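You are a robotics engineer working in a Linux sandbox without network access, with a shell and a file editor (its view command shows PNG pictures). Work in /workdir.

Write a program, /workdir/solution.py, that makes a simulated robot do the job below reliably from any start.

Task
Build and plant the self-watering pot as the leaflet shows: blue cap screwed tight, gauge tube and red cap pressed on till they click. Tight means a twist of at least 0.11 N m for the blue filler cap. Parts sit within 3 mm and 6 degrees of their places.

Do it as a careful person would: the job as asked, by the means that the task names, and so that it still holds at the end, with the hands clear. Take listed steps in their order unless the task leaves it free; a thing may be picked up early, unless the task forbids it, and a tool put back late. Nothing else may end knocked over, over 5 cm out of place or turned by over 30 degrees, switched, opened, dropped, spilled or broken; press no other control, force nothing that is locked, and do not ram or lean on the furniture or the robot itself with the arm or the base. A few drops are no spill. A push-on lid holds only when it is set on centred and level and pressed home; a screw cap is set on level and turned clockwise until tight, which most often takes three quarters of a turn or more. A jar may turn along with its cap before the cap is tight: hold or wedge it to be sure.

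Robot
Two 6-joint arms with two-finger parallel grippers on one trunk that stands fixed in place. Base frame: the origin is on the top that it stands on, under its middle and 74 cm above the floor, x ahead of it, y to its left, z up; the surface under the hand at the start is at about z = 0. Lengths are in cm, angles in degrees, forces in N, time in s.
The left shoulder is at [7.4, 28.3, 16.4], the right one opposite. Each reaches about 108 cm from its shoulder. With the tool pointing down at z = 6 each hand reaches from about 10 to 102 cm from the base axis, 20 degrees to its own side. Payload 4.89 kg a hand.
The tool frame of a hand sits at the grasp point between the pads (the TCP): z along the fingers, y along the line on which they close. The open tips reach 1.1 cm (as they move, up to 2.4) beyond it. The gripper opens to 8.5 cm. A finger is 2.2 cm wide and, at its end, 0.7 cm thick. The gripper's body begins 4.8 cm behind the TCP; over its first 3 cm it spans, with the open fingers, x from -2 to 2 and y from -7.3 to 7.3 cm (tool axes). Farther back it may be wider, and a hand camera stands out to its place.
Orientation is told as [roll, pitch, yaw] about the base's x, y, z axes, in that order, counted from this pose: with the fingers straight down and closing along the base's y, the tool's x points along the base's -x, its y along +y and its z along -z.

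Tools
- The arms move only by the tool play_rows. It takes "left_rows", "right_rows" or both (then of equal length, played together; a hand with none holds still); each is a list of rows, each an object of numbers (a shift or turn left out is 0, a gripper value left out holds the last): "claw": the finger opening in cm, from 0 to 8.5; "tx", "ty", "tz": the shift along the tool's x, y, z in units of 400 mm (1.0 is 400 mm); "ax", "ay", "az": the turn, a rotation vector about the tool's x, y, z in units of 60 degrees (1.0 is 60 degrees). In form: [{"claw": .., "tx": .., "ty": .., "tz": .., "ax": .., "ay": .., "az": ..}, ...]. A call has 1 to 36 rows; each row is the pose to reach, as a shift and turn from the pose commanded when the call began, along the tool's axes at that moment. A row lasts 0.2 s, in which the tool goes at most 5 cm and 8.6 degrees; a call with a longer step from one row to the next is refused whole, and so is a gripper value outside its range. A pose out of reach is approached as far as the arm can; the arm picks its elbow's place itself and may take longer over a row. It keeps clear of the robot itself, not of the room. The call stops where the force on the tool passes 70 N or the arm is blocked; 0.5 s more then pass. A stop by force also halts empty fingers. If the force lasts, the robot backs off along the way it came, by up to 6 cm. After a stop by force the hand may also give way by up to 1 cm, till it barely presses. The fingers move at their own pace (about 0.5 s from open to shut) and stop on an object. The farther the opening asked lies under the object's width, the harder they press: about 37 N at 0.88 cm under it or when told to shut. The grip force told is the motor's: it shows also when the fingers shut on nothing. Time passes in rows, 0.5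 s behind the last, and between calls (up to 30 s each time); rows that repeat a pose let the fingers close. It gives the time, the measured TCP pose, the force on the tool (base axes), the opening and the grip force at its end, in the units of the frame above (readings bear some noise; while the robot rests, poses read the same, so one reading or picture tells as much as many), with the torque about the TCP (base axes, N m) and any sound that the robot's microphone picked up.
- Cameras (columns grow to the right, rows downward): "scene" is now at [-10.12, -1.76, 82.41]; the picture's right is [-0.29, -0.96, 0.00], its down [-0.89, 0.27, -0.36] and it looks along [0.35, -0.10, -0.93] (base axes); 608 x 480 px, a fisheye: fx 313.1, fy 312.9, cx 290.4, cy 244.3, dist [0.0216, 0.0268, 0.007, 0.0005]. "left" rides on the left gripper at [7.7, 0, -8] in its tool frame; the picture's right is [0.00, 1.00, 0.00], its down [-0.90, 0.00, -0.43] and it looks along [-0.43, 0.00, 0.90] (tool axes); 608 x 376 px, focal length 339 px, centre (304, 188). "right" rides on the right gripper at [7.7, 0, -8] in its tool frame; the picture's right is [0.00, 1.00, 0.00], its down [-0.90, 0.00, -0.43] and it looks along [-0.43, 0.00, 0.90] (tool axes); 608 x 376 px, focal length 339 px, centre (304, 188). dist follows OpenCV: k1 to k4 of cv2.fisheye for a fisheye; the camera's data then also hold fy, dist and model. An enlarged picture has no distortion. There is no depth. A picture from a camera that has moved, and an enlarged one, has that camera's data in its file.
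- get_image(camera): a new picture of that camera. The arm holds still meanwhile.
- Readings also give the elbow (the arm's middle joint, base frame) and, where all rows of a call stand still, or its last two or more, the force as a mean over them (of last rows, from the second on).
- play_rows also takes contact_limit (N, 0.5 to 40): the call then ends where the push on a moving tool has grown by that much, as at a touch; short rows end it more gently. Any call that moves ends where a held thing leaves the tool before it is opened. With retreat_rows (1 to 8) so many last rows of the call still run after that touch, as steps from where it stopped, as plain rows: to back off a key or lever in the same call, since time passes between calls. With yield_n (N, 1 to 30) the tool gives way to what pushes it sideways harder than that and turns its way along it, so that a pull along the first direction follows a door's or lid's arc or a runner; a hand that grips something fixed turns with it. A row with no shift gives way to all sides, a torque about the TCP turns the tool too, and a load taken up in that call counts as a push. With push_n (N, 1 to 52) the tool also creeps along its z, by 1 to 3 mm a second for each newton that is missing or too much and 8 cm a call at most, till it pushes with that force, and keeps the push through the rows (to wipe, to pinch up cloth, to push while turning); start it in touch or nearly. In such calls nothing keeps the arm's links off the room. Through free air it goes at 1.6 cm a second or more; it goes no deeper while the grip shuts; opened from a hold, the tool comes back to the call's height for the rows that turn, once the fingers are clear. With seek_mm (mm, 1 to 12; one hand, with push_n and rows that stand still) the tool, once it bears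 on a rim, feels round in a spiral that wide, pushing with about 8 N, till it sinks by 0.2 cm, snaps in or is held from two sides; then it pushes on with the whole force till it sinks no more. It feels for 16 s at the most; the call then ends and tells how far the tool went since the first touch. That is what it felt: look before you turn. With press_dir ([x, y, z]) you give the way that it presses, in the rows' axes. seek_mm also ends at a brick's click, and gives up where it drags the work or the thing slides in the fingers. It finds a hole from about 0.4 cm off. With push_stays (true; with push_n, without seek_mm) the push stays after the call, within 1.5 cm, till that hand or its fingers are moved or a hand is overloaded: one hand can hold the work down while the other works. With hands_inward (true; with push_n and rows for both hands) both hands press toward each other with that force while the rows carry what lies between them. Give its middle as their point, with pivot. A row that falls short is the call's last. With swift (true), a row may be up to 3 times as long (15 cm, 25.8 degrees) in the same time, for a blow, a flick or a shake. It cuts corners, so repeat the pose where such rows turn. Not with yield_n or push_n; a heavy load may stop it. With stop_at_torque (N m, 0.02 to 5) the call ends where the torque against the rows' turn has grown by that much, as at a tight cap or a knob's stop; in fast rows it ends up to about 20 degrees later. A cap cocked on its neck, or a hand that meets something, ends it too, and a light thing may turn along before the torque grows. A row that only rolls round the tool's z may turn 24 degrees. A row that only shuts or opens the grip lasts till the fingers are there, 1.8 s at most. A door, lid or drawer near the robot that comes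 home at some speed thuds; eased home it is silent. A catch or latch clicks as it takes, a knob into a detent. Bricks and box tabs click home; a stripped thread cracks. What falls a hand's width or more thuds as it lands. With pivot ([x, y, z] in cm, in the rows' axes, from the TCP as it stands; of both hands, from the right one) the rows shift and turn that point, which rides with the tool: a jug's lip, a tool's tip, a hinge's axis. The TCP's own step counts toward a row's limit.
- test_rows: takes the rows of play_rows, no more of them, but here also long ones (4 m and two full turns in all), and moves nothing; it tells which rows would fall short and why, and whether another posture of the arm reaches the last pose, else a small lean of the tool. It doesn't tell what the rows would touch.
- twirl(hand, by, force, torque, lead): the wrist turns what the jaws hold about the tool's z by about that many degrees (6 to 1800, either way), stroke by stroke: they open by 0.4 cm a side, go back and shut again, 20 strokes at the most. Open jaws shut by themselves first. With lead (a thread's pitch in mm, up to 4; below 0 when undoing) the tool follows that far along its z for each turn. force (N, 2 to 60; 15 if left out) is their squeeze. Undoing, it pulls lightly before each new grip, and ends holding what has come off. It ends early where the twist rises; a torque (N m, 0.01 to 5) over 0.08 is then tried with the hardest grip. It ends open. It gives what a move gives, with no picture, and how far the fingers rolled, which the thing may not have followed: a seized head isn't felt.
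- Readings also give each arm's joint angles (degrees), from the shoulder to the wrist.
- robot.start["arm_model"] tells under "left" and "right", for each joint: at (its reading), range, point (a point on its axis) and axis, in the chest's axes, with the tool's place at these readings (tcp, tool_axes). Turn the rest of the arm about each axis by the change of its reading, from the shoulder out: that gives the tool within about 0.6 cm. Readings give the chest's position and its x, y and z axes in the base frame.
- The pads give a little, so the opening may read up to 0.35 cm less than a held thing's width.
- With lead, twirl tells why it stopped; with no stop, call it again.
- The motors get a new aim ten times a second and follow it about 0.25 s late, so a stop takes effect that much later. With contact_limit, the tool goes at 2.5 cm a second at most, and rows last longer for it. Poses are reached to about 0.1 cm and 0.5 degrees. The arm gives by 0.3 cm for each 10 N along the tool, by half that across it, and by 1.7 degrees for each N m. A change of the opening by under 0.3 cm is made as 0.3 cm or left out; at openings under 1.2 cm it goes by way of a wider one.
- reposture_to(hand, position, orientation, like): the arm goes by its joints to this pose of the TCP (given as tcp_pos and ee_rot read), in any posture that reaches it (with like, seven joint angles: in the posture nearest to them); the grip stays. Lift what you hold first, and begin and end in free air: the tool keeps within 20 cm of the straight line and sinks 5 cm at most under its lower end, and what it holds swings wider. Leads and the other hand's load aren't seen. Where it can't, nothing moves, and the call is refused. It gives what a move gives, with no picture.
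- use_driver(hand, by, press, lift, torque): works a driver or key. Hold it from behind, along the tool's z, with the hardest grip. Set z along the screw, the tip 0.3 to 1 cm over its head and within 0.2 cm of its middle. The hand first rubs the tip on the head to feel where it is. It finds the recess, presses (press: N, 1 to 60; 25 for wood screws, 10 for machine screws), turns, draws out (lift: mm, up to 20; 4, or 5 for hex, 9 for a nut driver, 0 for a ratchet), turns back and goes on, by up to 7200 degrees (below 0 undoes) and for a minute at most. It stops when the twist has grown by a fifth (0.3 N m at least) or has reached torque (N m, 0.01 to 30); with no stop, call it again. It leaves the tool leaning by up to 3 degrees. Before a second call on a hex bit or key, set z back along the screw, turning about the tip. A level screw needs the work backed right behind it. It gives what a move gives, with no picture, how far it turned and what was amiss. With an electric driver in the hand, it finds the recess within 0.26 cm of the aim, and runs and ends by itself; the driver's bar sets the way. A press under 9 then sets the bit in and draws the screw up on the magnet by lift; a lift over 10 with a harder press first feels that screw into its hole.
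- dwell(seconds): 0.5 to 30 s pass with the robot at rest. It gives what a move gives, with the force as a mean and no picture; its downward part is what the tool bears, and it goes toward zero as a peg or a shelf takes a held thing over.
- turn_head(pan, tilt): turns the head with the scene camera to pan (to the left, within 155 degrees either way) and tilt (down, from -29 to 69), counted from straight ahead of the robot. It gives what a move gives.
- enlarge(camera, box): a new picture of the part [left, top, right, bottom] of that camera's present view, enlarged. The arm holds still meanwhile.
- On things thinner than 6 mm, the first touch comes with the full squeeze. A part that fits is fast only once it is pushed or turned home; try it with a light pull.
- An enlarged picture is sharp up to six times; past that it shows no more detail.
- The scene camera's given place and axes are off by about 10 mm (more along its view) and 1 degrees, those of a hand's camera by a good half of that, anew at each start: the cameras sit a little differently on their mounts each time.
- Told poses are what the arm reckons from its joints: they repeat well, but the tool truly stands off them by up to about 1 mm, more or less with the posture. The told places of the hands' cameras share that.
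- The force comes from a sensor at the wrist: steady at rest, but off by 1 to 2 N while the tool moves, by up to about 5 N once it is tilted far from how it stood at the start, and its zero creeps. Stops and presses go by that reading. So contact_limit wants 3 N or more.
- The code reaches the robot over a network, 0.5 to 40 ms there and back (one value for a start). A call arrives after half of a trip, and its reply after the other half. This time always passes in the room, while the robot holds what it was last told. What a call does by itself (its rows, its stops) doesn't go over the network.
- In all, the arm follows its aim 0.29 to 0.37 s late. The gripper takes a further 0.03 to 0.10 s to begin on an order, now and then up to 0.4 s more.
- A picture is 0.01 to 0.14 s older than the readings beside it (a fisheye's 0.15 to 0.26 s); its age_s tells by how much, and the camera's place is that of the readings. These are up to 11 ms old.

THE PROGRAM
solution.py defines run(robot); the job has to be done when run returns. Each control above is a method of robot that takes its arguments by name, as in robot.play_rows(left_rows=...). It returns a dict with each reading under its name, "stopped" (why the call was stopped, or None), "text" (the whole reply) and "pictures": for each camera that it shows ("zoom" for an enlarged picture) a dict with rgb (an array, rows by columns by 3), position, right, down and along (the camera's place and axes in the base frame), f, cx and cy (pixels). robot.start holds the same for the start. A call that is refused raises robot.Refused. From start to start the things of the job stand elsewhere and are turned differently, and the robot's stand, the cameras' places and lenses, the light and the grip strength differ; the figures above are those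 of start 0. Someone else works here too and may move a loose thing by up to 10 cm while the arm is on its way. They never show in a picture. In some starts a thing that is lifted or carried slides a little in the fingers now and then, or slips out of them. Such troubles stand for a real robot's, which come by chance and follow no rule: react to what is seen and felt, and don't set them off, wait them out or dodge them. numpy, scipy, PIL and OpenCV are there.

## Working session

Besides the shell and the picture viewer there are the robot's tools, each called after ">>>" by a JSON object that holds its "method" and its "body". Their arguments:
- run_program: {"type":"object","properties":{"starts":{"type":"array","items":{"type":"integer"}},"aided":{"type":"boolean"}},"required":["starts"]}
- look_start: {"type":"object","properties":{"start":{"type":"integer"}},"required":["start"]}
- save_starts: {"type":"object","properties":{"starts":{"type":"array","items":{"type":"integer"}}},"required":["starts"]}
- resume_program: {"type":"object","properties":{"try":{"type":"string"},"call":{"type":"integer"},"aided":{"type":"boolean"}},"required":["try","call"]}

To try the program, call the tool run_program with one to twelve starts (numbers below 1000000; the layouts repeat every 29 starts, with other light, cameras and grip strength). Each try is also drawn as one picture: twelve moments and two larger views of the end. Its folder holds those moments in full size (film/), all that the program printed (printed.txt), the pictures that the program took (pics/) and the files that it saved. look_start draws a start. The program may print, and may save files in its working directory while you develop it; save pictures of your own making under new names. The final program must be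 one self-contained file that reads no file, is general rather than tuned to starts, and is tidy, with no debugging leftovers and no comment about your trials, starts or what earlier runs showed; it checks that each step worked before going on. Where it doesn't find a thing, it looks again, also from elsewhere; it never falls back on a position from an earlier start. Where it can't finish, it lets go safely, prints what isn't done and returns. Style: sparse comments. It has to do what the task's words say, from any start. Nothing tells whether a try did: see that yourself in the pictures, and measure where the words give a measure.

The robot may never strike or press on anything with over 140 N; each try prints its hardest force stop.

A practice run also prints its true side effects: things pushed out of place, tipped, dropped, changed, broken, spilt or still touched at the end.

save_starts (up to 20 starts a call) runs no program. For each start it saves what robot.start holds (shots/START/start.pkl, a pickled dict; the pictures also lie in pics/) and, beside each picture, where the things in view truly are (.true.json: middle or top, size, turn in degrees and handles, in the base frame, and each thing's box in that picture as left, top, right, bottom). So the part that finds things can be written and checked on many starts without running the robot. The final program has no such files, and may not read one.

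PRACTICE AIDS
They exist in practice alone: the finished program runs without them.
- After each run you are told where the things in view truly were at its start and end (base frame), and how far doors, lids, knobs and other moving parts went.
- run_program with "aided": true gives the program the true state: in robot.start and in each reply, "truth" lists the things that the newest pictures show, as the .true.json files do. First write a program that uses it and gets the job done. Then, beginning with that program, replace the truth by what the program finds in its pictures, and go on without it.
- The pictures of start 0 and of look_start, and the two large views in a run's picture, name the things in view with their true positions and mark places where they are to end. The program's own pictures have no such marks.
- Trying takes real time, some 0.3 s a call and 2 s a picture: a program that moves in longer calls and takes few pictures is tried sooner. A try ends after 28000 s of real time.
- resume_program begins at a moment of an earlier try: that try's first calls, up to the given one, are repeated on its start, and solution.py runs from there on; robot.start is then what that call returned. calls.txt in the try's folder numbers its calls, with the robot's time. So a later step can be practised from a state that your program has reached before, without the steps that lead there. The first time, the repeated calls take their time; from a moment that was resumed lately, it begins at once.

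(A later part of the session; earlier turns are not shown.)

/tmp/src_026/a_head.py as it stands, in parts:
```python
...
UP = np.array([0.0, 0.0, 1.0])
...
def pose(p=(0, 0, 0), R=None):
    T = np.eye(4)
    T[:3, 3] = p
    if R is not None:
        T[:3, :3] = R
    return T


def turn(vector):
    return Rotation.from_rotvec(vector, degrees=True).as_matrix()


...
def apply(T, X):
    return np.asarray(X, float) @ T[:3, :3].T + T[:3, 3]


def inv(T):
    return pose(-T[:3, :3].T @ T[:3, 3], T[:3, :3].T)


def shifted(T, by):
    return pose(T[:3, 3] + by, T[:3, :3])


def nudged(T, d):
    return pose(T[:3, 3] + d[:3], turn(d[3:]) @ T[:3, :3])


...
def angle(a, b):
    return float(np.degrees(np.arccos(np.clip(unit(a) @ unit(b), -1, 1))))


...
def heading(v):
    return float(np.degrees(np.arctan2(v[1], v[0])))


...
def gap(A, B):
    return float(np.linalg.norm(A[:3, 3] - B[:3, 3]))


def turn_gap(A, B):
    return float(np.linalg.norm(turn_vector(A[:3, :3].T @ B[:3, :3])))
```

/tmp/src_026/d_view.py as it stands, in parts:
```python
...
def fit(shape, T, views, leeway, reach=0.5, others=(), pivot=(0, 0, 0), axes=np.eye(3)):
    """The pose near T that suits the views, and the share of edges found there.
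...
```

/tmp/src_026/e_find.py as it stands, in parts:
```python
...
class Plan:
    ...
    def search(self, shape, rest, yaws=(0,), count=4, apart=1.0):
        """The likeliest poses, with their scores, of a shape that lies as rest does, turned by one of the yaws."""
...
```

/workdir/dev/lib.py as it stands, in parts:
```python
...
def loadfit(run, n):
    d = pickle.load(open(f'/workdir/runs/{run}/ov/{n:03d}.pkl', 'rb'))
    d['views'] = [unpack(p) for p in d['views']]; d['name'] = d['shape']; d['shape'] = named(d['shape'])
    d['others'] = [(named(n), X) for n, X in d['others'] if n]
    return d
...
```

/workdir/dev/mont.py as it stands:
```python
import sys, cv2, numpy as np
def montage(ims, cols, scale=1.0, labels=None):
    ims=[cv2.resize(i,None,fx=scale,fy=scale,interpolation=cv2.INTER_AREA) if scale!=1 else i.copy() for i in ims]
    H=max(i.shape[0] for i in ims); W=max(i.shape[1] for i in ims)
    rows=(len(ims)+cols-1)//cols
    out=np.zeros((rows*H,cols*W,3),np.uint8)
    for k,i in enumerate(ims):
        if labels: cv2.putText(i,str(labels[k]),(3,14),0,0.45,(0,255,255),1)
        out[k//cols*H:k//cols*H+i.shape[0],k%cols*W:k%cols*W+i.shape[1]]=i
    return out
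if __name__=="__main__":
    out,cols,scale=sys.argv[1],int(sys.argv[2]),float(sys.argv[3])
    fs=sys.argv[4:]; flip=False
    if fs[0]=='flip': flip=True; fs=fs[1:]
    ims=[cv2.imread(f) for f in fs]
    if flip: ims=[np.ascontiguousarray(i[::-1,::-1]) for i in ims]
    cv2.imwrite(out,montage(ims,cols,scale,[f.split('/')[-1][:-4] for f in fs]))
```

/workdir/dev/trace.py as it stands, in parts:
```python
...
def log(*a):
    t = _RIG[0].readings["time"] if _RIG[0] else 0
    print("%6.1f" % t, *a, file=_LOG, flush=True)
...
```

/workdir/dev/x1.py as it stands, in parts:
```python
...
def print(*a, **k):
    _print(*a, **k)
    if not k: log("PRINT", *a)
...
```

View /workdir/runs/026_start46/film.png

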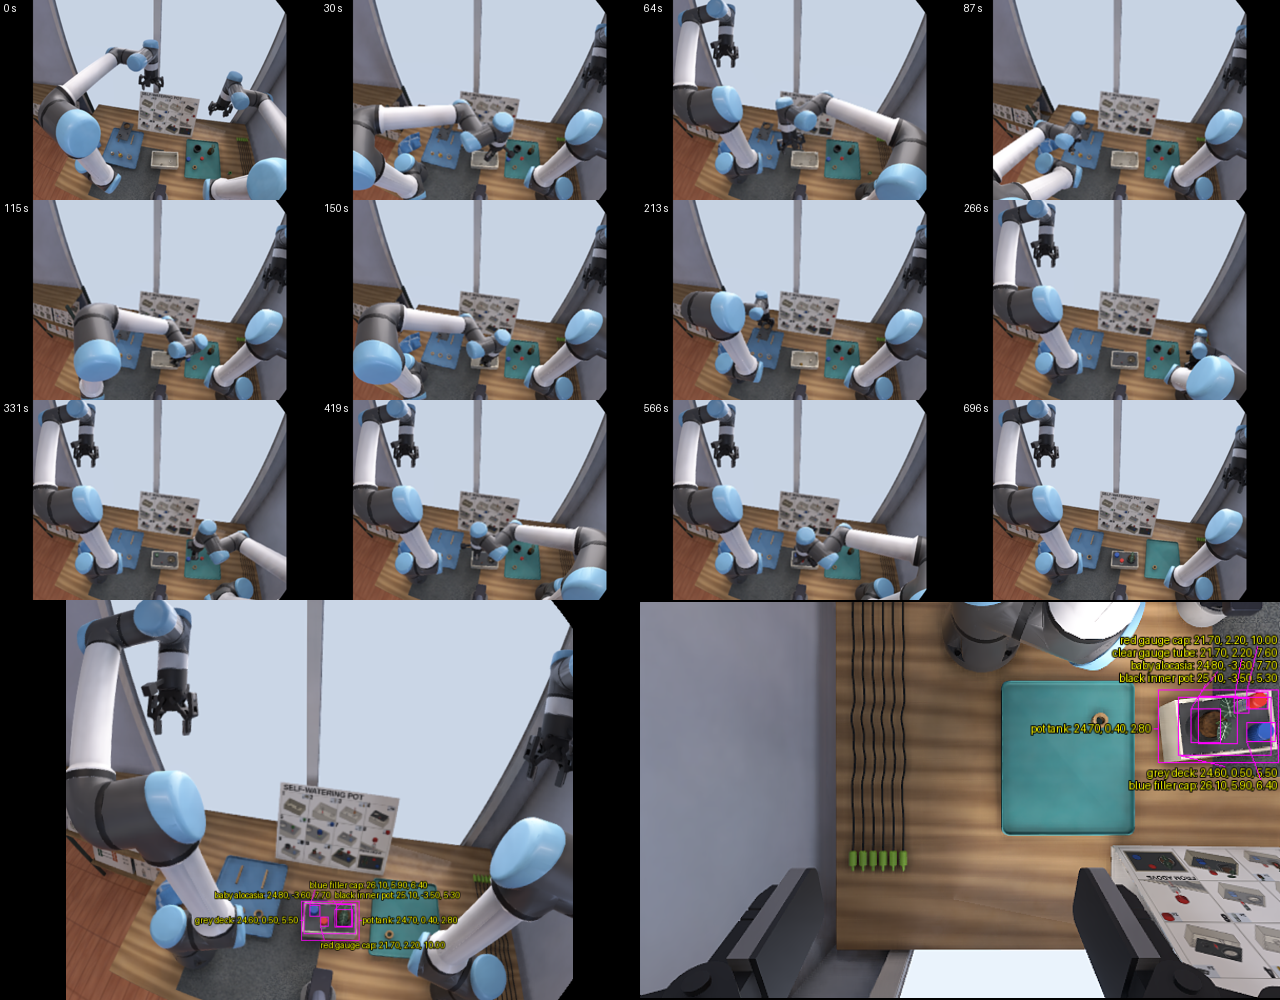

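```bash
cd /workdir; for s in 23 29; do sed -n '/== gauge/,/== red/p' runs/026_start$s/log.txt | sed -n '7,22p' | cut -c1-175 | sed 's/stopped in row.*//; s/.press_dir[^}]*}//'; echo; done; n=$(sed -n '/== gauge/,/seek_mm/p' runs/026_start23/log.txt | grep -o '#[0-9]*' | tr -d '#' | tail -4| awk '{printf "runs/026_start23/ov/%03d.jpg ",$1}'); python3 dev/mont.py /tmp/m.jpg 2 1 $n
```

```text
 429.5 #108 check_hold TUBE q0.76 p1.00 n333 at [27.97 25.49  2.22] d [ 0.02 -0.01 -0.03] r [ 0.3  0.1 -0. ] t0
 433.7 #109 track_assembly ? q0.75 p1.00 n989 at [28.94  4.95  0.  ] d [0.04 0.06 0.  ] r [ 0.   0.  -0.1] t0
 433.7 #110 check_hold TUBE q0.75 p1.00 n334 at [29.96  8.19 11.24] d [ 0.01 -0.   -0.03] r [ 0.1 -0.1 -0. ] t0
 433.7 #111 track_mouth M5 q0.60 p1.00 n179 at [28.97  4.98  5.1 ] d [0.   0.04 0.  ] r [0. 0. 0.] t0
 435.5 #112 check_hold TUBE q0.71 p1.00 n333 at [29.95  8.3   8.67] d [ 0.   -0.   -0.01] r [ 0.  -0.1 -0. ] t0
 435.5 #113 track_mouth M5 q0.61 p1.00 n168 at [28.98  5.01  5.1 ] d [0.01 0.03 0.  ] r [0. 0. 0.] t0
 441.1   l play_rows {'contact_limit': 4} tcp [30.02  8.21 11.48] F [ 0.9 -0.3  0.3] M [0.03 0.16 0.02] w 1.77 
 441.1 #114 check_hold TUBE q0.70 p1.00 n326 at [29.96  8.26  6.45] d [ 0.   -0.    0.01] r [-0.   0.2 -0. ] t0
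 442.6 #115 check_hold TUBE q0.71 p1.00 n326 at [29.96  8.26  6.45] d [-0.  0.  0.] r [-0.  0. -0.] t0
 443.9 #116 check_hold TUBE q0.71 p1.00 n326 at [29.96  8.26  6.44] d [ 0. -0.  0.] r [ 0.  0. -0.] t0
 445.4 #117 check_hold TUBE q0.71 p1.00 n326 at [29.96  8.26  6.44] d [-0. -0.  0.] r [-0.  0.  0.] t0
 449.1   l play_rows {'contact_limit': 4} tcp [30.06  8.35 10.87] F [ 0.2 -0.8  0.2] M [0.02 0.06 0.02] w 1.77 
 450.5   l play_rows {'contact_limit': 9} tcp [30.05  8.34 10.82] F [ 0.1 -0.6 -0.3] M [0.08 0.04 0.  ] w 1.77 
 457.2   l play_rows {'push_n': 9, 'seek_mm': 2.5,  tcp [29.58  8.12 10.34] F [-0.3 -0.6  1.7] M 
 457.2 rest gauge tube 0.20
 460.1   l play_rows {'contact_limit': 24} tcp [29.61  8.1  10.2 ] F [ 0.8 -0.5  1. ] M [-0.03  0.14  0.01] w 1.77 

 440.3 #112 check_hold TUBE q0.74 p1.00 n335 at [28.01 25.59  2.18] d [ 0.05  0.02 -0.03] r [ 0.2  0.2 -0. ] t0
 444.6 #113 track_assembly ? q0.85 p1.00 n905 at [39.69  7.23  0.  ] d [ 0.05 -0.    0.  ] r [0. 0. 0.] t0
 444.6 #114 check_hold TUBE q0.71 p1.00 n334 at [36.79  5.58 11.21] d [ 0.02 -0.   -0.03] r [ 0.1 -0.1 -0. ] t0
 444.6 #115 track_mouth M5 q0.57 p1.00 n174 at [39.7   7.26  5.1 ] d [-0.08 -0.01  0.  ] r [0. 0. 0.] t0
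 446.4 #116 check_hold TUBE q0.66 p1.00 n335 at [36.78  5.59  8.63] d [ 0.01 -0.   -0.  ] r [ 0.   0.1 -0. ] t0
 446.4 #117 track_mouth M5 q0.60 p1.00 n172 at [39.72  7.27  5.1 ] d [0.02 0.01 0.  ] r [0. 0. 0.] t0
 447.9 #118 check_hold TUBE q0.67 p1.00 n334 at [36.78  5.59  8.63] d [-0. -0. -0.] r [ 0.  -0.1 -0. ] t0
 447.9 #119 track_mouth M5 q0.55 p1.00 n182 at [39.72  7.27  5.1 ] d [-0.   -0.01  0.  ] r [0. 0. 0.] t0
 449.3 #120 check_hold TUBE q0.66 p1.00 n334 at [36.77  5.56  8.64] d [ 0.  0. -0.] r [ 0. -0. -0.] t0
 449.3 #121 track_mouth M5 q0.54 p1.00 n179 at [39.72  7.28  5.1 ] d [0.   0.01 0.  ] r [0. 0. 0.] t0
 456.2   l play_rows {'contact_limit': 4} tcp [36.82  5.54 11.49] F [ 0.3 -1.5  0. ] M [0.19 0.03 0.01] w 1.77 
 456.2 #122 check_hold TUBE q0.66 p1.00 n329 at [36.78  5.6   6.49] d [-0.01 -0.    0.01] r [-0.  0. -0.] t0
 457.6 #123 check_hold TUBE q0.66 p1.00 n328 at [36.69  5.59  6.38] d [ 0. -0.  0.] r [ 0.  0. -0.] t0
 458.9 #124 check_hold TUBE q0.66 p1.00 n328 at [36.7   5.62  6.51] d [-0.  0. -0.] r [-0.  -0.1  0. ] t0
 460.3 #125 check_hold TUBE q0.66 p1.00 n329 at [36.69  5.62  6.51] d [ 0. -0.  0.] r [-0.   0.1 -0. ] t0
 464.0   l play_rows {'contact_limit': 4} tcp [36.79  5.56 10.83] F [-0.1 -1.  -0.5] M [0.14 0.02 0.  ] w 1.77 
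```

View /tmp/m.jpg

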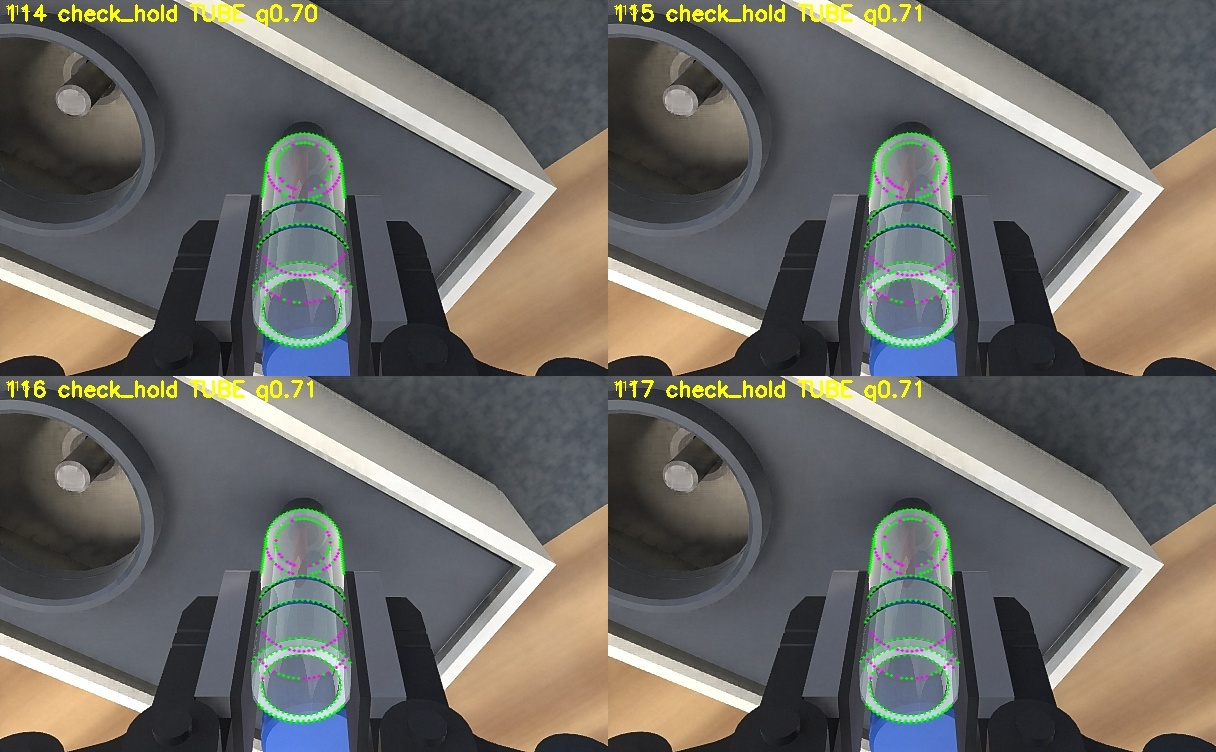

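```bash
cd /workdir; cat > dev/t_slide.py <<'E'
exec(open('/workdir/dev/lib.py').read())
import re,collections,time
rg=np.random.default_rng(1); recs=collections.defaultdict(list)
for d in sorted(glob.glob('/workdir/runs/026_start*')):
    for l in open(d+'/log.txt'):
        m=re.search(r'#(\d+) check_hold (\w+) q(\S+)',l)
        if m and float(m[3])>.55: recs[m[2]].append((d.split('/')[-1],int(m[1])))
def old(d,was,keyed):
    lee=np.array([0.15,0.08,0.08,0.4,1.5,0.7*keyed]); pv,ax=d['a']
    T,q=fit(d['shape'],was,d['views'],lee,.4,d['others'],pv,ax)
    if q<.45:
        s,b=fit(d['shape'],T,d['views'],lee*(3,1,6,1,6,2),1.5,d['others'],pv,ax); T=s if b>q else T
    return T
def new(d,was,keyed):
    lee=np.array([0.15,0.08,0.08,0.4,1.5,0.7*keyed]); pv,ax=d['a']
    T,q=fit(d['shape'],was,d['views'],lee,.4,d['others'],pv,ax)
    if q<.55 or gap(T,was)>.1:
        plumb=turn(heading(ax[:,0])*UP)
        for drop in (.2,.6,1.1):
            s,b=fit(d['shape'],shifted(was,-drop*UP),d['views'],(.06,.06,.25,.6,4,1.5*keyed),.7,d['others'],pv,plumb)
            if b>q-.02*(drop==.2): T,q=s,b
    return T
for name in sys.argv[1:]:
    E=[];t0=time.time()
    for i in rg.permutation(len(recs[name]))[:24]:
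        d=loadfit(*recs[name][i]); T=d['T2']; pv,ax=d['a']; keyed=name in('DECK','PLANT')
        if np.linalg.norm(np.array(d['leeway'])[:1]-.15)>.01: continue
        up=rg.choice([0,1,1,1])*rg.uniform(.15,1.2 if name in('FLOAT','TUBE','WICK','BLUE_CAP') else .6); rot=rg.choice([0,1])*rg.normal()*4
        was=shifted(nudged(T@pose(pv),np.r_[0,0,0,ax[:,1]*rot])@inv(pose(pv)),up*UP+rg.normal(size=3)*.02)
        E.append([[np.hypot(*(S-T)[:2,3]),abs((S-T)[2,3]),angle(S[:3,2],T[:3,2])] for S in (old(d,was,keyed),new(d,was,keyed))])
    E=np.array(E); bad=((E[...,0]>.12)|(E[...,1]>.2)|(E[...,2]>2)).sum(0)
    print(name,len(E),'bad old/new',bad,'median',np.median(E,0).ravel(),'max new',E[:,1].max(0),'%.0fs'%(time.time()-t0),flush=True)
E
export OMP_NUM_THREADS=1; python3 dev/t_slide.py WICK FLOAT DECK STRAINER BLUE_CAP & python3 dev/t_slide.py TUBE RED_CAP POT PLANT; wait
```

```text
WICK 24 bad old/new [18  3] median [0.14 0.38 0.54 0.01 0.04 0.2 ] max new [ 0.52  0.73 15.17] 3s
FLOAT 23 bad old/new [12  5] median [0.06 0.17 0.34 0.03 0.09 0.17] max new [0.18 0.82 2.28] 3s
TUBE 24 bad old/new [13  0] median [0.17 0.37 0.94 0.   0.01 0.05] max new [0.01 0.03 0.12] 8s
RED_CAP 24 bad old/new [10  0] median [0.05 0.07 0.31 0.01 0.01 0.13] max new [0.02 0.03 0.54] 5s
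DECK 24 bad old/new [13  0] median [0.07 0.16 1.14 0.   0.01 0.12] max new [0.06 0.03 1.07] 7s
STRAINER 24 bad old/new [9 0] median [0.05 0.08 0.28 0.01 0.01 0.09] max new [0.03 0.03 0.65] 5s
POT 24 bad old/new [6 0] median [0.01 0.01 0.08 0.   0.   0.01] max new [0.01 0.01 0.07] 8s
BLUE_CAP 24 bad old/new [5 0] median [0.01 0.01 0.07 0.01 0.   0.07] max new [0.03 0.02 0.78] 6s
PLANT 24 bad old/new [4 0] median [0.01 0.01 0.14 0.   0.01 0.07] max new [0.01 0.03 0.24] 5s
```

```bash
cd /workdir; python3 - <<'E'
s=open('dev/t_slide.py').read()
a=s.index('def old'); b=s.index('def new')
s=s[:a]+s[b:s.index('for name in')].replace('def new','def old')+'''def new(d,was,keyed):
    lee=np.array([0.15,0.08,0.08,0.4,1.5,0.7*keyed]); pv,ax=d['a']
    F=[fit(d['shape'],was,d['views'],lee,.4,d['others'],pv,ax)]
    if F[0][1]<.55 or gap(F[0][0],was)>.1:
        plumb=turn(heading(ax[:,0])*UP)
        F+=[fit(d['shape'],shifted(was,-drop*UP),d['views'],(.05,.05,.15,.6,4,1.5*keyed),.6,d['others'],pv,plumb) for drop in (0,.3,.6,.9,1.2)]
    return max(F,key=lambda f:f[1]-K*np.hypot(*(apply(f[0],pv)-apply(was,pv))[:2])-.003*turn_gap(f[0],was))[0]
import os; K=float(os.environ.get('K',.4))
'''+s[s.index('for name in'):].replace('[:24]','[:48]')
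open('dev/t_slide.py','w').write(s)
E
export OMP_NUM_THREADS=1; (K=0.2 python3 dev/t_slide.py WICK FLOAT; K=1 python3 dev/t_slide.py WICK FLOAT) > /tmp/a.txt & K=0.5 python3 dev/t_slide.py WICK FLOAT TUBE RED_CAP PLANT DECK STRAINER; wait; cat /tmp/a.txt
```

```text
WICK 44 bad old/new [6 5] median [0.02 0.03 0.21 0.01 0.03 0.2 ] max new [ 0.51  0.73 15.22] 8s
FLOAT 47 bad old/new [12 12] median [0.03 0.09 0.3  0.03 0.08 0.23] max new [0.34 1.04 3.45] 13s
TUBE 48 bad old/new [0 0] median [0.   0.01 0.04 0.01 0.01 0.06] max new [0.02 0.04 0.26] 26s
RED_CAP 48 bad old/new [2 2] median [0.01 0.01 0.19 0.01 0.01 0.19] max new [0.11 0.08 6.49] 17s
PLANT 46 bad old/new [0 0] median [0.   0.01 0.06 0.   0.01 0.07] max new [0.02 0.03 0.22] 18s
DECK 48 bad old/new [3 3] median [0.   0.   0.1  0.01 0.   0.1 ] max new [0.06 0.36 1.98] 29s
STRAINER 48 bad old/new [1 1] median [0.01 0.01 0.08 0.01 0.01 0.08] max new [0.2  0.18 2.31] 17s
WICK 44 bad old/new [6 6] median [0.02 0.03 0.21 0.01 0.03 0.2 ] max new [ 0.51  0.73 15.22] 8s
FLOAT 47 bad old/new [12 11] median [0.03 0.09 0.3  0.03 0.08 0.2 ] max new [0.54 1.04 7.71] 13s
WICK 44 bad old/new [6 5] median [0.02 0.03 0.21 0.01 0.03 0.2 ] max new [ 0.51  0.73 15.22] 8s
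FLOAT 47 bad old/new [12 12] median [0.03 0.09 0.3  0.03 0.07 0.23] max new [0.34 1.04 3.45] 13s
```

```bash
cd /workdir; python3 - <<'E'
s=open('dev/t_slide.py').read()
a=s.index('def new'); b=s.index('import os')
s=s[:a]+'''def new(d,was,keyed):
    lee=np.array([0.15,0.08,0.08,0.4,1.5,0.7*keyed]); pv,ax=d['a']
    F=[fit(d['shape'],was,d['views'],lee,.4,d['others'],pv,ax)]
    if F[0][1]<.5 or gap(F[0][0],was)>.12:
        plumb=turn(heading(ax[:,0])*UP)
        F=[fit(d['shape'],shifted(was,-drop*UP),d['views'],(.07,.07,.2,.6,K,1.5*keyed),.7,d['others'],pv,plumb) for drop in (0,.35,.7,1.1)]
    return max(F,key=lambda f:f[1])[0]
'''+s[b:]
s=s.replace("if m and float(m[3])>.55:","if m and float(m[3])>.55 and not (m[2]=='FLOAT' and d[-2:] in('27','28')):").replace("rg.normal(size=3)*.02","rg.normal(size=3)*(.05,.05,.02)")
open('dev/t_slide.py','w').write(s)
E
export OMP_NUM_THREADS=1; (K=2.5 python3 dev/t_slide.py WICK FLOAT RED_CAP DECK STRAINER) > /tmp/a.txt & K=4 python3 dev/t_slide.py WICK FLOAT RED_CAP DECK STRAINER; wait; cat /tmp/a.txt
```

```text
WICK 44 bad old/new [ 6 10] median [0.02 0.04 0.27 0.02 0.04 0.24] max new [ 0.53  1.1  15.17] 7s
FLOAT 44 bad old/new [3 8] median [0.02 0.04 0.31 0.02 0.08 0.31] max new [0.61 1.21 6.14] 10s
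RED_CAP 48 bad old/new [2 6] median [0.01 0.01 0.18 0.01 0.01 0.18] max new [0.18 0.15 7.75] 14s
DECK 48 bad old/new [3 3] median [0.01 0.   0.12 0.   0.   0.12] max new [0.19 0.36 5.95] 25s
STRAINER 48 bad old/new [2 2] median [0.01 0.01 0.1  0.01 0.01 0.09] max new [0.33 0.27 4.16] 16s
WICK 44 bad old/new [ 6 11] median [0.02 0.04 0.27 0.02 0.04 0.26] max new [ 0.41  1.1  11.19] 7s
FLOAT 44 bad old/new [3 7] median [0.02 0.04 0.31 0.02 0.08 0.29] max new [0.61 1.21 6.18] 11s
RED_CAP 48 bad old/new [2 7] median [0.01 0.01 0.18 0.01 0.01 0.24] max new [0.18 0.15 7.75] 15s
DECK 48 bad old/new [3 3] median [0.01 0.   0.12 0.01 0.01 0.13] max new [0.19 0.36 5.95] 25s
STRAINER 48 bad old/new [2 4] median [0.01 0.01 0.1  0.01 0.01 0.12] max new [0.4  0.27 7.5 ] 16s
```

```bash
cd /workdir && ls src dev && wc -l src/*.py && diff -r src /tmp/src_026 && echo same; cat src/h_job.py
```

```text
dev:
ba.py
base0.py
build.sh
cal.py
cal2.py
e1.py
e2.py
e3.py
e4.py
e5.py
g1.py
g2.py
g3.py
geo.py
holdstat.py
lib.py
meas.py
mont.py
rig0.py
showlog.py
slides.py
sub.py
summ.py
t1.py
t_a.py
t_c.py
t_f.py
t_f2.py
t_grip.py
t_m.py
t_p.py
t_plan.py
t_s.py
t_slide.py
trace.py
x1.py
x2.py
x3.py
x4.py
x5.py
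xs.py

src:
a_head.py
b_shape.py
c_kit.py
d_view.py
e_find.py
f_arm.py
g_scene.py
h_job.py
   92 src/a_head.py
  124 src/b_shape.py
   68 src/c_kit.py
  160 src/d_view.py
  104 src/e_find.py
  155 src/f_arm.py
  307 src/g_scene.py
  496 src/h_job.py
 1506 total
same


# ---------------------------------------------------------------- the job

class Lost(Trouble):
    """A part is not where it was."""

    def __init__(self, part):
        super().__init__(f"the {part.name} is not where it was")
        self.part = part


class Job:
    """One hand works at a time; part is what it holds, and held is that part's pose in the tool's axes."""

    def __init__(self, robot):
        self.rig, self.scene = Rig(robot), Scene()
        self.arm, self.part, self.held = self.rig.arms[-1], None, None

    # ------------------------------------------------------------ getting about

    def hang(self, T):
        """The corners of the hand and the points of its load, with the tool at T."""
        return apply(T, np.vstack([hand_corners(hand_boxes(self.arm.width)),
                                   *(apply(held, shape.cloud[::7]) for shape, held in self.arm.load)]))

    def travel(self, goal, claw=None):
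        """Goes to goal over the top of everything in the way."""
        arm, start = self.arm, self.arm.tool
        height = min(start[2, 3], goal[2, 3])
        if self.scene.things():
            skyline = self.scene.skyline(self.part)
            for T in [start, *arm.path(start, goal)]:
                X = self.hang(pose((*T[:2, 3], 0), T[:3, :3]))
                low = X[X[:, 2] < X[:, 2].min() + 6]
                under = ((skyline[:, :2] > low[:, :2].min(0) - 2) & (skyline[:, :2] < low[:, :2].max(0) + 2)).all(1)
                height = max(height, skyline[under, 2].max(initial=0) + 1.5 - X[:, 2].min(), 1 - self.scene.headroom(X))
        if start[2, 3] < height - 0.3:
            arm.go(shifted(start, (height - start[2, 3]) * UP))
        if goal[2, 3] < height - 0.3:
            arm.go(shifted(goal, (height - goal[2, 3]) * UP), claw)
        arm.go(goal, claw)

    def lookout(self, x, y, height=46):
        """Looks straight down from this height, with the other hand if the place is too far over."""
        if y * self.arm.side < -15:
            self.use(next(arm for arm in self.rig.arms if arm is not self.arm))
        self.travel(self.arm.eyeing(np.array([np.clip(x, 22, 46), y, 0]), height, 0), None if self.part else 8.5)

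    def park(self):
        self.lookout(38, 46 * self.arm.side, 68)

    def use(self, arm):
        if arm is not self.arm:
            self.park()
            self.arm = arm

    # ------------------------------------------------------------ looking

    def calibrate(self):
        """Finds the tank and learns from it how this hand's camera truly sits."""
        arm, tank, heights = self.arm, self.scene.tank, np.arange(-2, 3) * 0.75
        for y in (0, 8, -8, 0):
            self.lookout(34, y)
            views = [arm.picture()]
            T, quality = tank_in(views[0], heights=2.4 * heights)
            if quality < 0.35:
                continue
            tanks, middle = [T], T[:3, 3] * (1, 1, 0) + 4.3 * UP
            for yaw, lean, distance, aside in ((-110, 0, 29, 0), (-30, 22, 26, 8), (-30, 22, 26, -8), (60, 0, 27, 0)):
                arm.go(arm.eyeing(middle, distance, arm.side * yaw, lean, aside))
                views.append(arm.picture(middle, 11))
                tanks.append(tank_in(views[-1], [heading(T[:3, 0])], T[2, 3] + heights)[0])
            error, T, misfit = camera_error(views, tanks)
            if misfit < 0.12:
                arm.mount, tank.pose = arm.mount @ error, T
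                return
        raise Trouble("the tank was not found")

    def find_tank(self):
        scene = self.scene
        inside = (COLLARS, pose(scene.deck.seat)) if scene.deck.placed else (SOCKETS, np.eye(4))
        for x, y in ((34, 0), (30, 10), (30, -10), (26, 0)):
            self.lookout(x, y)
            view = self.arm.picture()
            T, quality = tank_in(view, inside=inside)
            if quality > 0.4 and view.shows(apply(T, TANK.points)).mean() > 0.5:
                scene.shift_assembly(level(T, 0) @ inv(scene.tank.pose))
                return
        raise Trouble("the tank was not found")

    def note_furniture(self):
        """Looks for the tray and the holders on this hand's side."""
        scene, side = self.scene, self.arm.side
        self.lookout(34, 30 * side)
        view = self.arm.picture()
        score, T = Plan(view, 0.25).search(TRAY, np.eye(4), range(-30, 31, 2), 1)[0]
        if score > 0.5:
            scene.trays = [other for other in scene.trays if other[1, 3] * side < 0]
            scene.trays.append(fit(TRAY, T, [view], (0.2, 0.2, 0, 0, 0, 1), 0.5)[0])
        scene.holders = [(shape, T) for shape, T in scene.holders if T[1, 3] * side < 0]
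        for _, T in Plan(view, 0.125).search(HOLDERS[1], flat(0, 0, TRAY_FLOOR), count=12, apart=2):
            if scene.floor(T[:3, 3]) == TRAY_FLOOR:
                self.note_holder(self.arm.picture(T[:3, 3], 3), T)
        return view

    def note_holder(self, view, T):
        fits = [(shape, *fit(shape, T, [view], (0.2, 0.2, 0, 0, 0, 0), 0.6)) for shape in HOLDERS]
        shape, T, quality = max(fits, key=lambda found: found[2])
        if quality > 0.55 and view.painted(shape, T) > 0.25 and all(gap(T, other) > 2 for _, other in self.scene.holders):
            self.scene.holders.append((shape, T))

    def close_up(self, part, T, shift):
        middle, radius = part.shape.ball
        return self.arm.picture(apply(T, middle), radius + 2.3 * shift + 0.6)

    def examine(self, part, T, views, shift, colour=0.35):
        """Fits a loose part near T; the quality also drops where the colour is wrong."""
        lying, others = 30 < tilt_of(T) < 150, self.scene.things(part, near=T)
        if part is self.scene.deck or len(views) > 1:
            leeway = np.array([1, 1, 1.5, 10, 10, 6])
        else:
            leeway = np.array([1, 1, 0, 0, 12 * lying, 16 * (lying or part.keyed)])
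        leeway[3] += 60 * (lying and part.keyed)
        axes = turn(heading(T[:3, 2]) * UP)
        T, quality = fit(part.shape, T, views, shift * leeway, 0.1 + 2.3 * shift, others, part.shape.ball[0], axes)
        return T, quality * min(1, np.mean([view.painted(part.shape, T, others) for view in views]) / colour)

    def guesses(self, part, view, tilts=(0,), levels=(0.3,)):
        """The likeliest poses of a part that lies at one of the tilts on a floor near one of the levels."""
        scene, propped = self.scene, 0.8 * (part is self.scene.deck)
        taken = [apply(T, (*centre, shape.ball[0][2])) for shape, T in scene.things(part)
                 if shape not in HOLDERS and not propped for centre, _ in shape.lathes]
        lookalikes = [apply(scene.tank.pose, corners_of(box)) for box in TANK_WALLS if part.shape in (WICK, TUBE)]
        plan = Plan(view, 0.25 if propped else 0.2 if part.keyed else 0.125, lookalikes)
        for tilt, z in product(tilts, levels):
            yaws = range(0, 360, 6 if propped else 10) if part.keyed or tilt % 180 else [0]
            for score, T in plan.search(part.shape, shifted(part.rest(tilt), (z + propped) * UP), yaws, 5, 1.5):
                middle = apply(T, part.shape.ball[0])
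                rise = float(scene.floor(middle)) - z
                free = all(np.hypot(*(middle - X)[:2]) > 1.2 for X in taken)
                if score > 0.08 and free and (abs(rise) < 1 and middle[0] < scene.back or propped):
                    yield shifted(T, view.on_plane(view.project(middle), middle[2] + rise * (abs(rise) < 1)) - middle)

    def held_upright(self, part, view):
        """The poses that a part would have in the holders that fit it."""
        return [T for shape, T in self.scene.holders if shape is part.holder and view.shows(T[None, :3, 3])[0]]

    def survey(self, part, view):
        """Looks for a part that stands in its holder or on its own."""
        for favour, guesses in ((2, self.held_upright(part, view)), (1, self.guesses(part, view))):
            for T in guesses if part.certainty < 0.65 else ():
                T, quality = self.examine(part, T, [self.close_up(part, T, 0.27)], 0.27)
                if favour * quality > max(0.4, part.certainty):
                    part.pose, part.certainty = T, favour * quality
                if part.certainty >= 0.65:
                    return

    def sightings(self, part):
        """The best places where the part seems to lie in the present view, each checked from a second side."""
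        scene, view, found = self.scene, self.arm.picture(), []
        levels = (0.3, DECK_TOP) if scene.deck.placed or part is scene.deck else (0.3,)
        for T in [*self.held_upright(part, view), *self.guesses(part, view, (0, *part.tilts), levels)]:
            near = self.close_up(part, T, 0.27)
            T, quality = self.examine(part, T, [near], 0.27)
            if quality > 0.3:
                found.append((quality, T, near))
        for _, T, first in sorted(found, key=lambda sighting: -sighting[0])[:4]:
            x, y = T[:2, 3]
            self.lookout(x, y + np.copysign(11, y - first.pose[1, 3]), 32)
            T, quality = self.examine(part, T, [first, self.close_up(part, T, 0.4)], 0.4)
            yield (level(T) if tilt_of(T) < 8 and part is not scene.deck else T), quality

    def find(self, part):
        """Looks for a part on its seat and around the hand, and then all over the table."""
        x, y = self.arm.tool[:2, 3]
        self.lookout(x, y, 34)
        if np.hypot(*((x, y) - part.home[:2, 3])) < 10 and self.inspect(part):
            return
        best = 0.4
        for x, y, height in ((x, y, 34), (x - 6, y + 9, 40), (x + 6, y - 9, 40), (34, 30, 46), (34, 0, 46), (34, -30, 46)):
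            self.lookout(x, y, height)
            for T, quality in self.sightings(part):
                if quality > best:
                    best, part.pose = quality, T
                if best > 0.55:
                    return
        if part.pose is None:
            raise Trouble(f"the {part.name} was not found")

    def refit(self, part, shift, colour):
        T, quality = self.examine(part, part.pose, [self.close_up(part, part.pose, shift)], shift, colour)
        if quality < 0.3:
            raise Lost(part)
        part.pose = T

    def track_assembly(self):
        """Corrects the assembly's place by a wide view of it, unless the load hides it."""
        scene, tank, view = self.scene, self.scene.tank, self.arm.picture()
        others = scene.things(tank, *(part for part in scene.parts if part.placed and not part.shape.clear), near=tank.pose)
        if view.shows(apply(tank.pose, TANK.points), [(TANK, tank.pose)]).mean() > 0.08:
            T, quality = fit(scene.assembly(), tank.pose, [view], (0.4, 0.4, 0, 0, 0, 2), 1.0, others)
            if quality < 0.4:
                raise Lost(tank)
            scene.shift_assembly(T @ inv(tank.pose))

    def track_mouth(self, part, view):
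        """Corrects the assembly's place by a close view of the part's mouth, if enough of that shows."""
        scene, base = self.scene, part.base
        others = [thing for thing in scene.things(near=base.pose) if thing[0] is not part.mouth]
        if view.shows(part.marks, others).mean() > 0.35:
            T, quality = fit(part.mouth, base.pose, [view], (0.1, 0.1, 0, 0, 0, 0.3 * (part is scene.deck)), 0.3, others)
            if quality > 0.35:
                scene.shift_assembly(T @ inv(base.pose))

    def inspect(self, part):
        """Looks for the part on its seat and tells whether it is there, fastened or not."""
        self.track_assembly()
        middle, radius = part.shape.ball
        view, others = self.arm.picture(apply(part.home, middle), radius + 2), self.scene.things(part, near=part.home)
        fits = [fit(part.shape, shifted(part.home, rise * UP), [view], (0.08, 0.08, 0.25, 1, 1, 2 * part.keyed), 0.6, others)
                for rise in (0, 0.8)]
        T, quality = max(fits, key=lambda found: found[1])
        part.pose = T if quality > 0.4 and view.painted(part.shape, T, others) > 0.1 else None
        return part.pose is not None

    # ------------------------------------------------------------ holding

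    def plan(self, part):
        """Picks the arm, the grasp and where the part goes."""
        scene, source = self.scene, Site(self.scene, part, part.pose)
        for aim, endwise in part.ways():
            part.endwise = endwise
            for arm in sorted(self.rig.arms, key=lambda arm: -arm.side * part.pose[1, 3] - 12 * (arm is self.arm)):
                self.use(arm)
                target = Seat(scene, part) if aim is None else Clearing(scene, part, arm, aim)
                G = choose_grasp(arm, source, target)
                if G is not None:
                    return source, G, target
        part.pose = None
        raise Trouble(f"no way to grip the {part.name}")

    def take(self, part, source, G):
        arm = self.arm
        spare = next((spare for spare in (2.4, 1.6) if source.room(part.pose @ G, spare) > 0.4), 0.8)
        top = apply(part.pose, part.shape.cloud)[:, 2].max()
        rise = max(3.0, top + 1.5 - self.hang(part.pose @ G)[:, 2].min() + tip_depth(part.span) - tip_depth(arm.width)) * UP
        self.travel(shifted(part.pose @ G, rise), max(part.span + spare, 1.4))
        self.refit(part, 0.3, 0.25)
        arm.go(shifted(part.pose @ G, rise))
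        if arm.push(rise[2], 5) and gap(arm.tool, part.pose @ G) > 0.2:
            arm.failed.append(part.pose @ G)
            raise Lost(part)
        self.refit(part, 0.1, 0.05)
        arm.go(part.pose @ G)
        arm.grip(max(0, part.span - 1.2))
        self.part, self.held, part.pose = part, inv(arm.tool) @ part.pose, None
        arm.load = [(part.shape, self.held)]
        if self.holding():
            arm.go(shifted(arm.tool, 1.8 * UP), step=0.6)
        self.check_hold()

    def holding(self):
        return self.part is not None and max(0.1, self.part.span - 0.5) < self.arm.width < self.part.span + 0.25

    def check_hold(self, view=None):
        """Measures how the part sits in the jaws."""
        arm, part = self.arm, self.part
        if not self.holding():
            raise Lost(part)
        T = arm.tool @ self.held
        middle, radius = part.shape.ball
        view = copy(view or arm.picture(apply(T, middle), radius + 0.8))
        view.blockers = view.blockers[:1]
        leeway = np.array([0.15, 0.08, 0.08, 0.4, 1.5, 0.7 * part.keyed])
        pivot = apply(inv(self.held), (0, 0, tip_depth(part.span) - 0.5))
        others, axes = self.scene.things(near=T), arm.tool[:3, :3]
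        T, quality = fit(part.shape, T, [view], leeway, 0.4, others, pivot, axes)
        if quality < 0.45:
            slid, better = fit(part.shape, T, [view], leeway * (3, 1, 6, 1, 6, 2), 1.5, others, pivot, axes)
            T = slid if better > quality else T
        self.held = inv(view.tool) @ T
        arm.load = [(part.shape, self.held)]

    def let_go(self):
        arm, part = self.arm, self.part
        part.pose = arm.tool @ self.held
        arm.grip(max(part.span + 0.8, 1.4))
        self.part, arm.load = None, []
        inside = apply(self.held, part.shape.cloud)
        depth = tip_depth(part.span) - inside[np.abs(inside[:, 0]) < 1.5, 2].min(initial=0)
        arm.go(arm.tool @ pose((0, 0, -max(2.5, depth + 1.2))), step=1.0)

    def set_down(self, clearing):
        arm = self.arm
        clearing.pose = shifted(clearing.pose, 0.6 * UP)
        T = clearing.best(arm, inv(self.held))
        if T is None:
            raise Trouble(f"no way to set the {self.part.name} down")
        goal = T @ self.held
        self.travel(shifted(T, 2 * UP))
        self.check_hold()
        arm.go(goal @ inv(self.held))
        arm.push(1.6, 3)
        part = self.part
        self.let_go()
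        middle, tilt = apply(part.pose, part.shape.ball[0]), tilt_of(clearing.pose)
        yaw = heading(part.pose[:3, 2] if 0 < tilt < 180 else part.pose[:3, 0])
        part.pose = flat(*middle[:2], clearing.spot[2, 3], yaw) @ part.rest(tilt)

    # ------------------------------------------------------------ fitting

    def over_seat(self, height):
        """The tool's pose that has the held part this high over its seat, turned as little as need be."""
        home, R = self.part.home, (self.arm.tool @ self.held)[:3, :3]
        return pose(home[:3, 3] + height * UP, home[:3, :3] if self.part.keyed else swing(R[:, 2], UP) @ R) @ inv(self.held)

    def height(self):
        """How high the held part is over its seat."""
        return (self.arm.tool @ self.held)[2, 3] - self.part.home[2, 3]

    def sight(self):
        """Looks at the held part and the mouth under it."""
        arm, part = self.arm, self.part
        middle, radius = part.shape.ball
        held, mouth = apply(arm.tool @ self.held, middle), part.marks.mean(0)
        view = arm.picture((held + mouth) / 2, max(radius + 1, (radius + np.linalg.norm(held - mouth)) / 2 + 1.5))
        self.check_hold(view)
        view.blockers[1:] = arm.load
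        self.track_mouth(part, view)

    def align(self, height):
        for _ in range(4):
            self.sight()
            goal = self.over_seat(height)
            if gap(goal, self.arm.tool) < 0.05:
                break
            self.arm.go(goal)

    def lower(self):
        """Feeds the held part in till it rests on its seat; where it catches, it is pushed and then felt in."""
        arm, part = self.arm, self.part
        for entry in part.entries:
            if entry is not part.entries[0] and arm.push(self.height() - entry - 0.4, 4):
                break
            self.align(entry + 0.4)
        else:
            arm.push(self.height() + 0.4, 4)
        if self.height() > part.slack and self.holding():
            arm.push(self.height() + 0.5, 9)
        for _ in range(2):
            if self.height() > part.slack and self.holding():
                arm.play([arm.tool] * 3, push_n=9, seek_mm=2.5, press_dir=(-UP @ arm.tool[:3, :3]).tolist())
        if not self.holding():
            raise Lost(part)
        if self.height() > part.slack:
            raise Trouble(f"the {part.name} is caught {self.height():.1f} cm over its seat")

    def set_on(self, seat):
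        """Carries the held part to its seat, presses it home if it is a push fit, and lets go."""
        arm, part, scene = self.arm, self.part, self.scene
        T = seat.best(arm, inv(self.held))
        if T is None:
            return self.set_down(Clearing(scene, part, arm, 0))
        self.travel(shifted(T, (part.entries[0] + 3) * UP))
        self.track_assembly()
        self.rig.clicked = False
        self.lower()
        if part in (scene.tube, scene.red):
            arm.push(self.height() + 1.0, 24)
            part.fast = self.rig.clicked
        self.let_go()
        self.inspect(part)

    def press(self, part):
        """Pushes a part home with the shut finger tips; tells whether it clicked."""
        arm, top = self.arm, part.shape.cloud[:, 2].max()
        T = pose(apply(part.home, (top + tip_depth(1.1)) * UP), aimed(yaw_of(arm.tool[:3, :3])))
        self.travel(shifted(T, 1.2 * UP), 0)
        self.rig.clicked = False
        for force in (26, 38):
            if not self.rig.clicked:
                arm.push(arm.tool[2, 3] - T[2, 3] + 1.4, force)
        arm.go(shifted(T, 3 * UP), 4, step=1.0)
        return self.rig.clicked

    def screw(self, cap):
        """Runs the cap down its thread, then tightens it while bearing down, which holds the tank."""
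        arm, G = self.arm, pose((0, 0, cap.lowest + tip_depth(cap.width)), FINGERS_DOWN)
        T = min((cap.home @ cap.spun(yaw) @ G for yaw in YAWS), key=lambda T: abs(arm.twist(T) - 50))
        self.travel(shifted(T, 4 * UP), cap.width + 1.6)
        for turns in range(8):
            arm.go(shifted(T, max(0.0, 0.6 - 0.2 * turns) * UP), step=0.5)
            if "stopped:" in self.rig.call("twirl", hand=arm.name, by=360, force=15, torque=0.06, lead=2.0)["text"]:
                break
        arm.go(T, step=0.5)
        idle, tight = arm.reading("moment")[2], False
        arm.grip(0)
        for _ in range(12):
            if not tight:
                arm.play([arm.tool @ flat(0, 0, 0, 0.8 * i) for i in (1, 2, 3, 4, 4, 4)], push_n=12)
                tight = arm.reading("moment")[2] - idle > TIGHT
        arm.play([arm.tool @ pose((0, 0, -0.36))] * 3)
        arm.grip(cap.width + 1.2)
        arm.go(shifted(arm.tool, 3.2 * UP), step=1.0)
        return tight

    # ------------------------------------------------------------ the steps

    def prepare(self):
        scene = self.scene
        for arm in self.rig.arms:
            arm.go(shifted(arm.tool, (37 - arm.tool[2, 3]) * UP))
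        for arm in self.rig.arms:
            self.use(arm)
            self.calibrate()
            view = self.note_furniture()
            for part in sorted(scene.parts, key=lambda part: -part.width):
                self.survey(part, view)

    def advance(self, part):
        """Takes the next step that brings this part toward its place."""
        scene = self.scene
        if self.part:
            self.set_on(Seat(scene, part))
        elif part.pose is None:
            self.find(part)
        elif not part.near_home(part.pose, part.slack + 0.2):
            if part.fast:
                raise Lost(part)
            source, G, target = self.plan(part)
            self.take(part, source, G)
            (self.set_on if isinstance(target, Seat) else self.set_down)(target)
        elif part in (scene.blue, scene.tube, scene.red) and not part.fast:
            part.fast = self.screw(part) if part is scene.blue else self.press(part)
            self.inspect(part)
        elif part.near_home(part.pose, 0.45):
            part.pose, part.placed = level(part.pose, part.home[2, 3]) if part.keyed else part.home, True
        else:
            raise Lost(part)

    def recover(self, trouble):
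        """Backs off after a mishap and brings what is known up to date."""
        arm = self.arm
        if self.part and not self.holding():
            self.part, arm.load = None, []
            arm.grip(arm.width + 2)
        arm.move(shifted(arm.tool, 4 * UP), step=1.0)
        if isinstance(trouble, Lost):
            if trouble.part is self.scene.tank:
                self.find_tank()
            else:
                trouble.part.pose = None

    def install(self, part):
        troubles = []
        for _ in range(20):
            try:
                self.advance(part)
            except Trouble as trouble:
                print(f"{part.name}: {trouble}")
                troubles.append(str(trouble))
                if troubles[-3:] == troubles[-1:] * 3 and not isinstance(trouble, Lost):
                    break
                self.recover(trouble)
            if part.placed:
                return
        raise Trouble(f"the {part.name} would not go on")

    def leave(self):
        """Sets down what is still held and takes the hand away."""
        if self.holding():
            try:
                self.set_down(Clearing(self.scene, self.part, self.arm, 0))
            except Trouble:
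                if self.holding():
                    self.arm.push(self.arm.tool[2, 3], 4)
                    self.let_go()
        self.part, self.arm.load = None, []
        self.park()


def run(robot):
    job = Job(robot)
    try:
        job.prepare()
        for part in job.scene.parts:
            job.install(part)
    except Trouble as trouble:
        print(f"Giving up: {trouble}.")
    try:
        job.leave()
    except Trouble as trouble:
        print(f"The hand is not parked: {trouble}.")
    left = [part.name for part in job.scene.parts if not part.placed]
    print(f"Not done: {', '.join(left)}." if left else "The pot is built and planted.")
```

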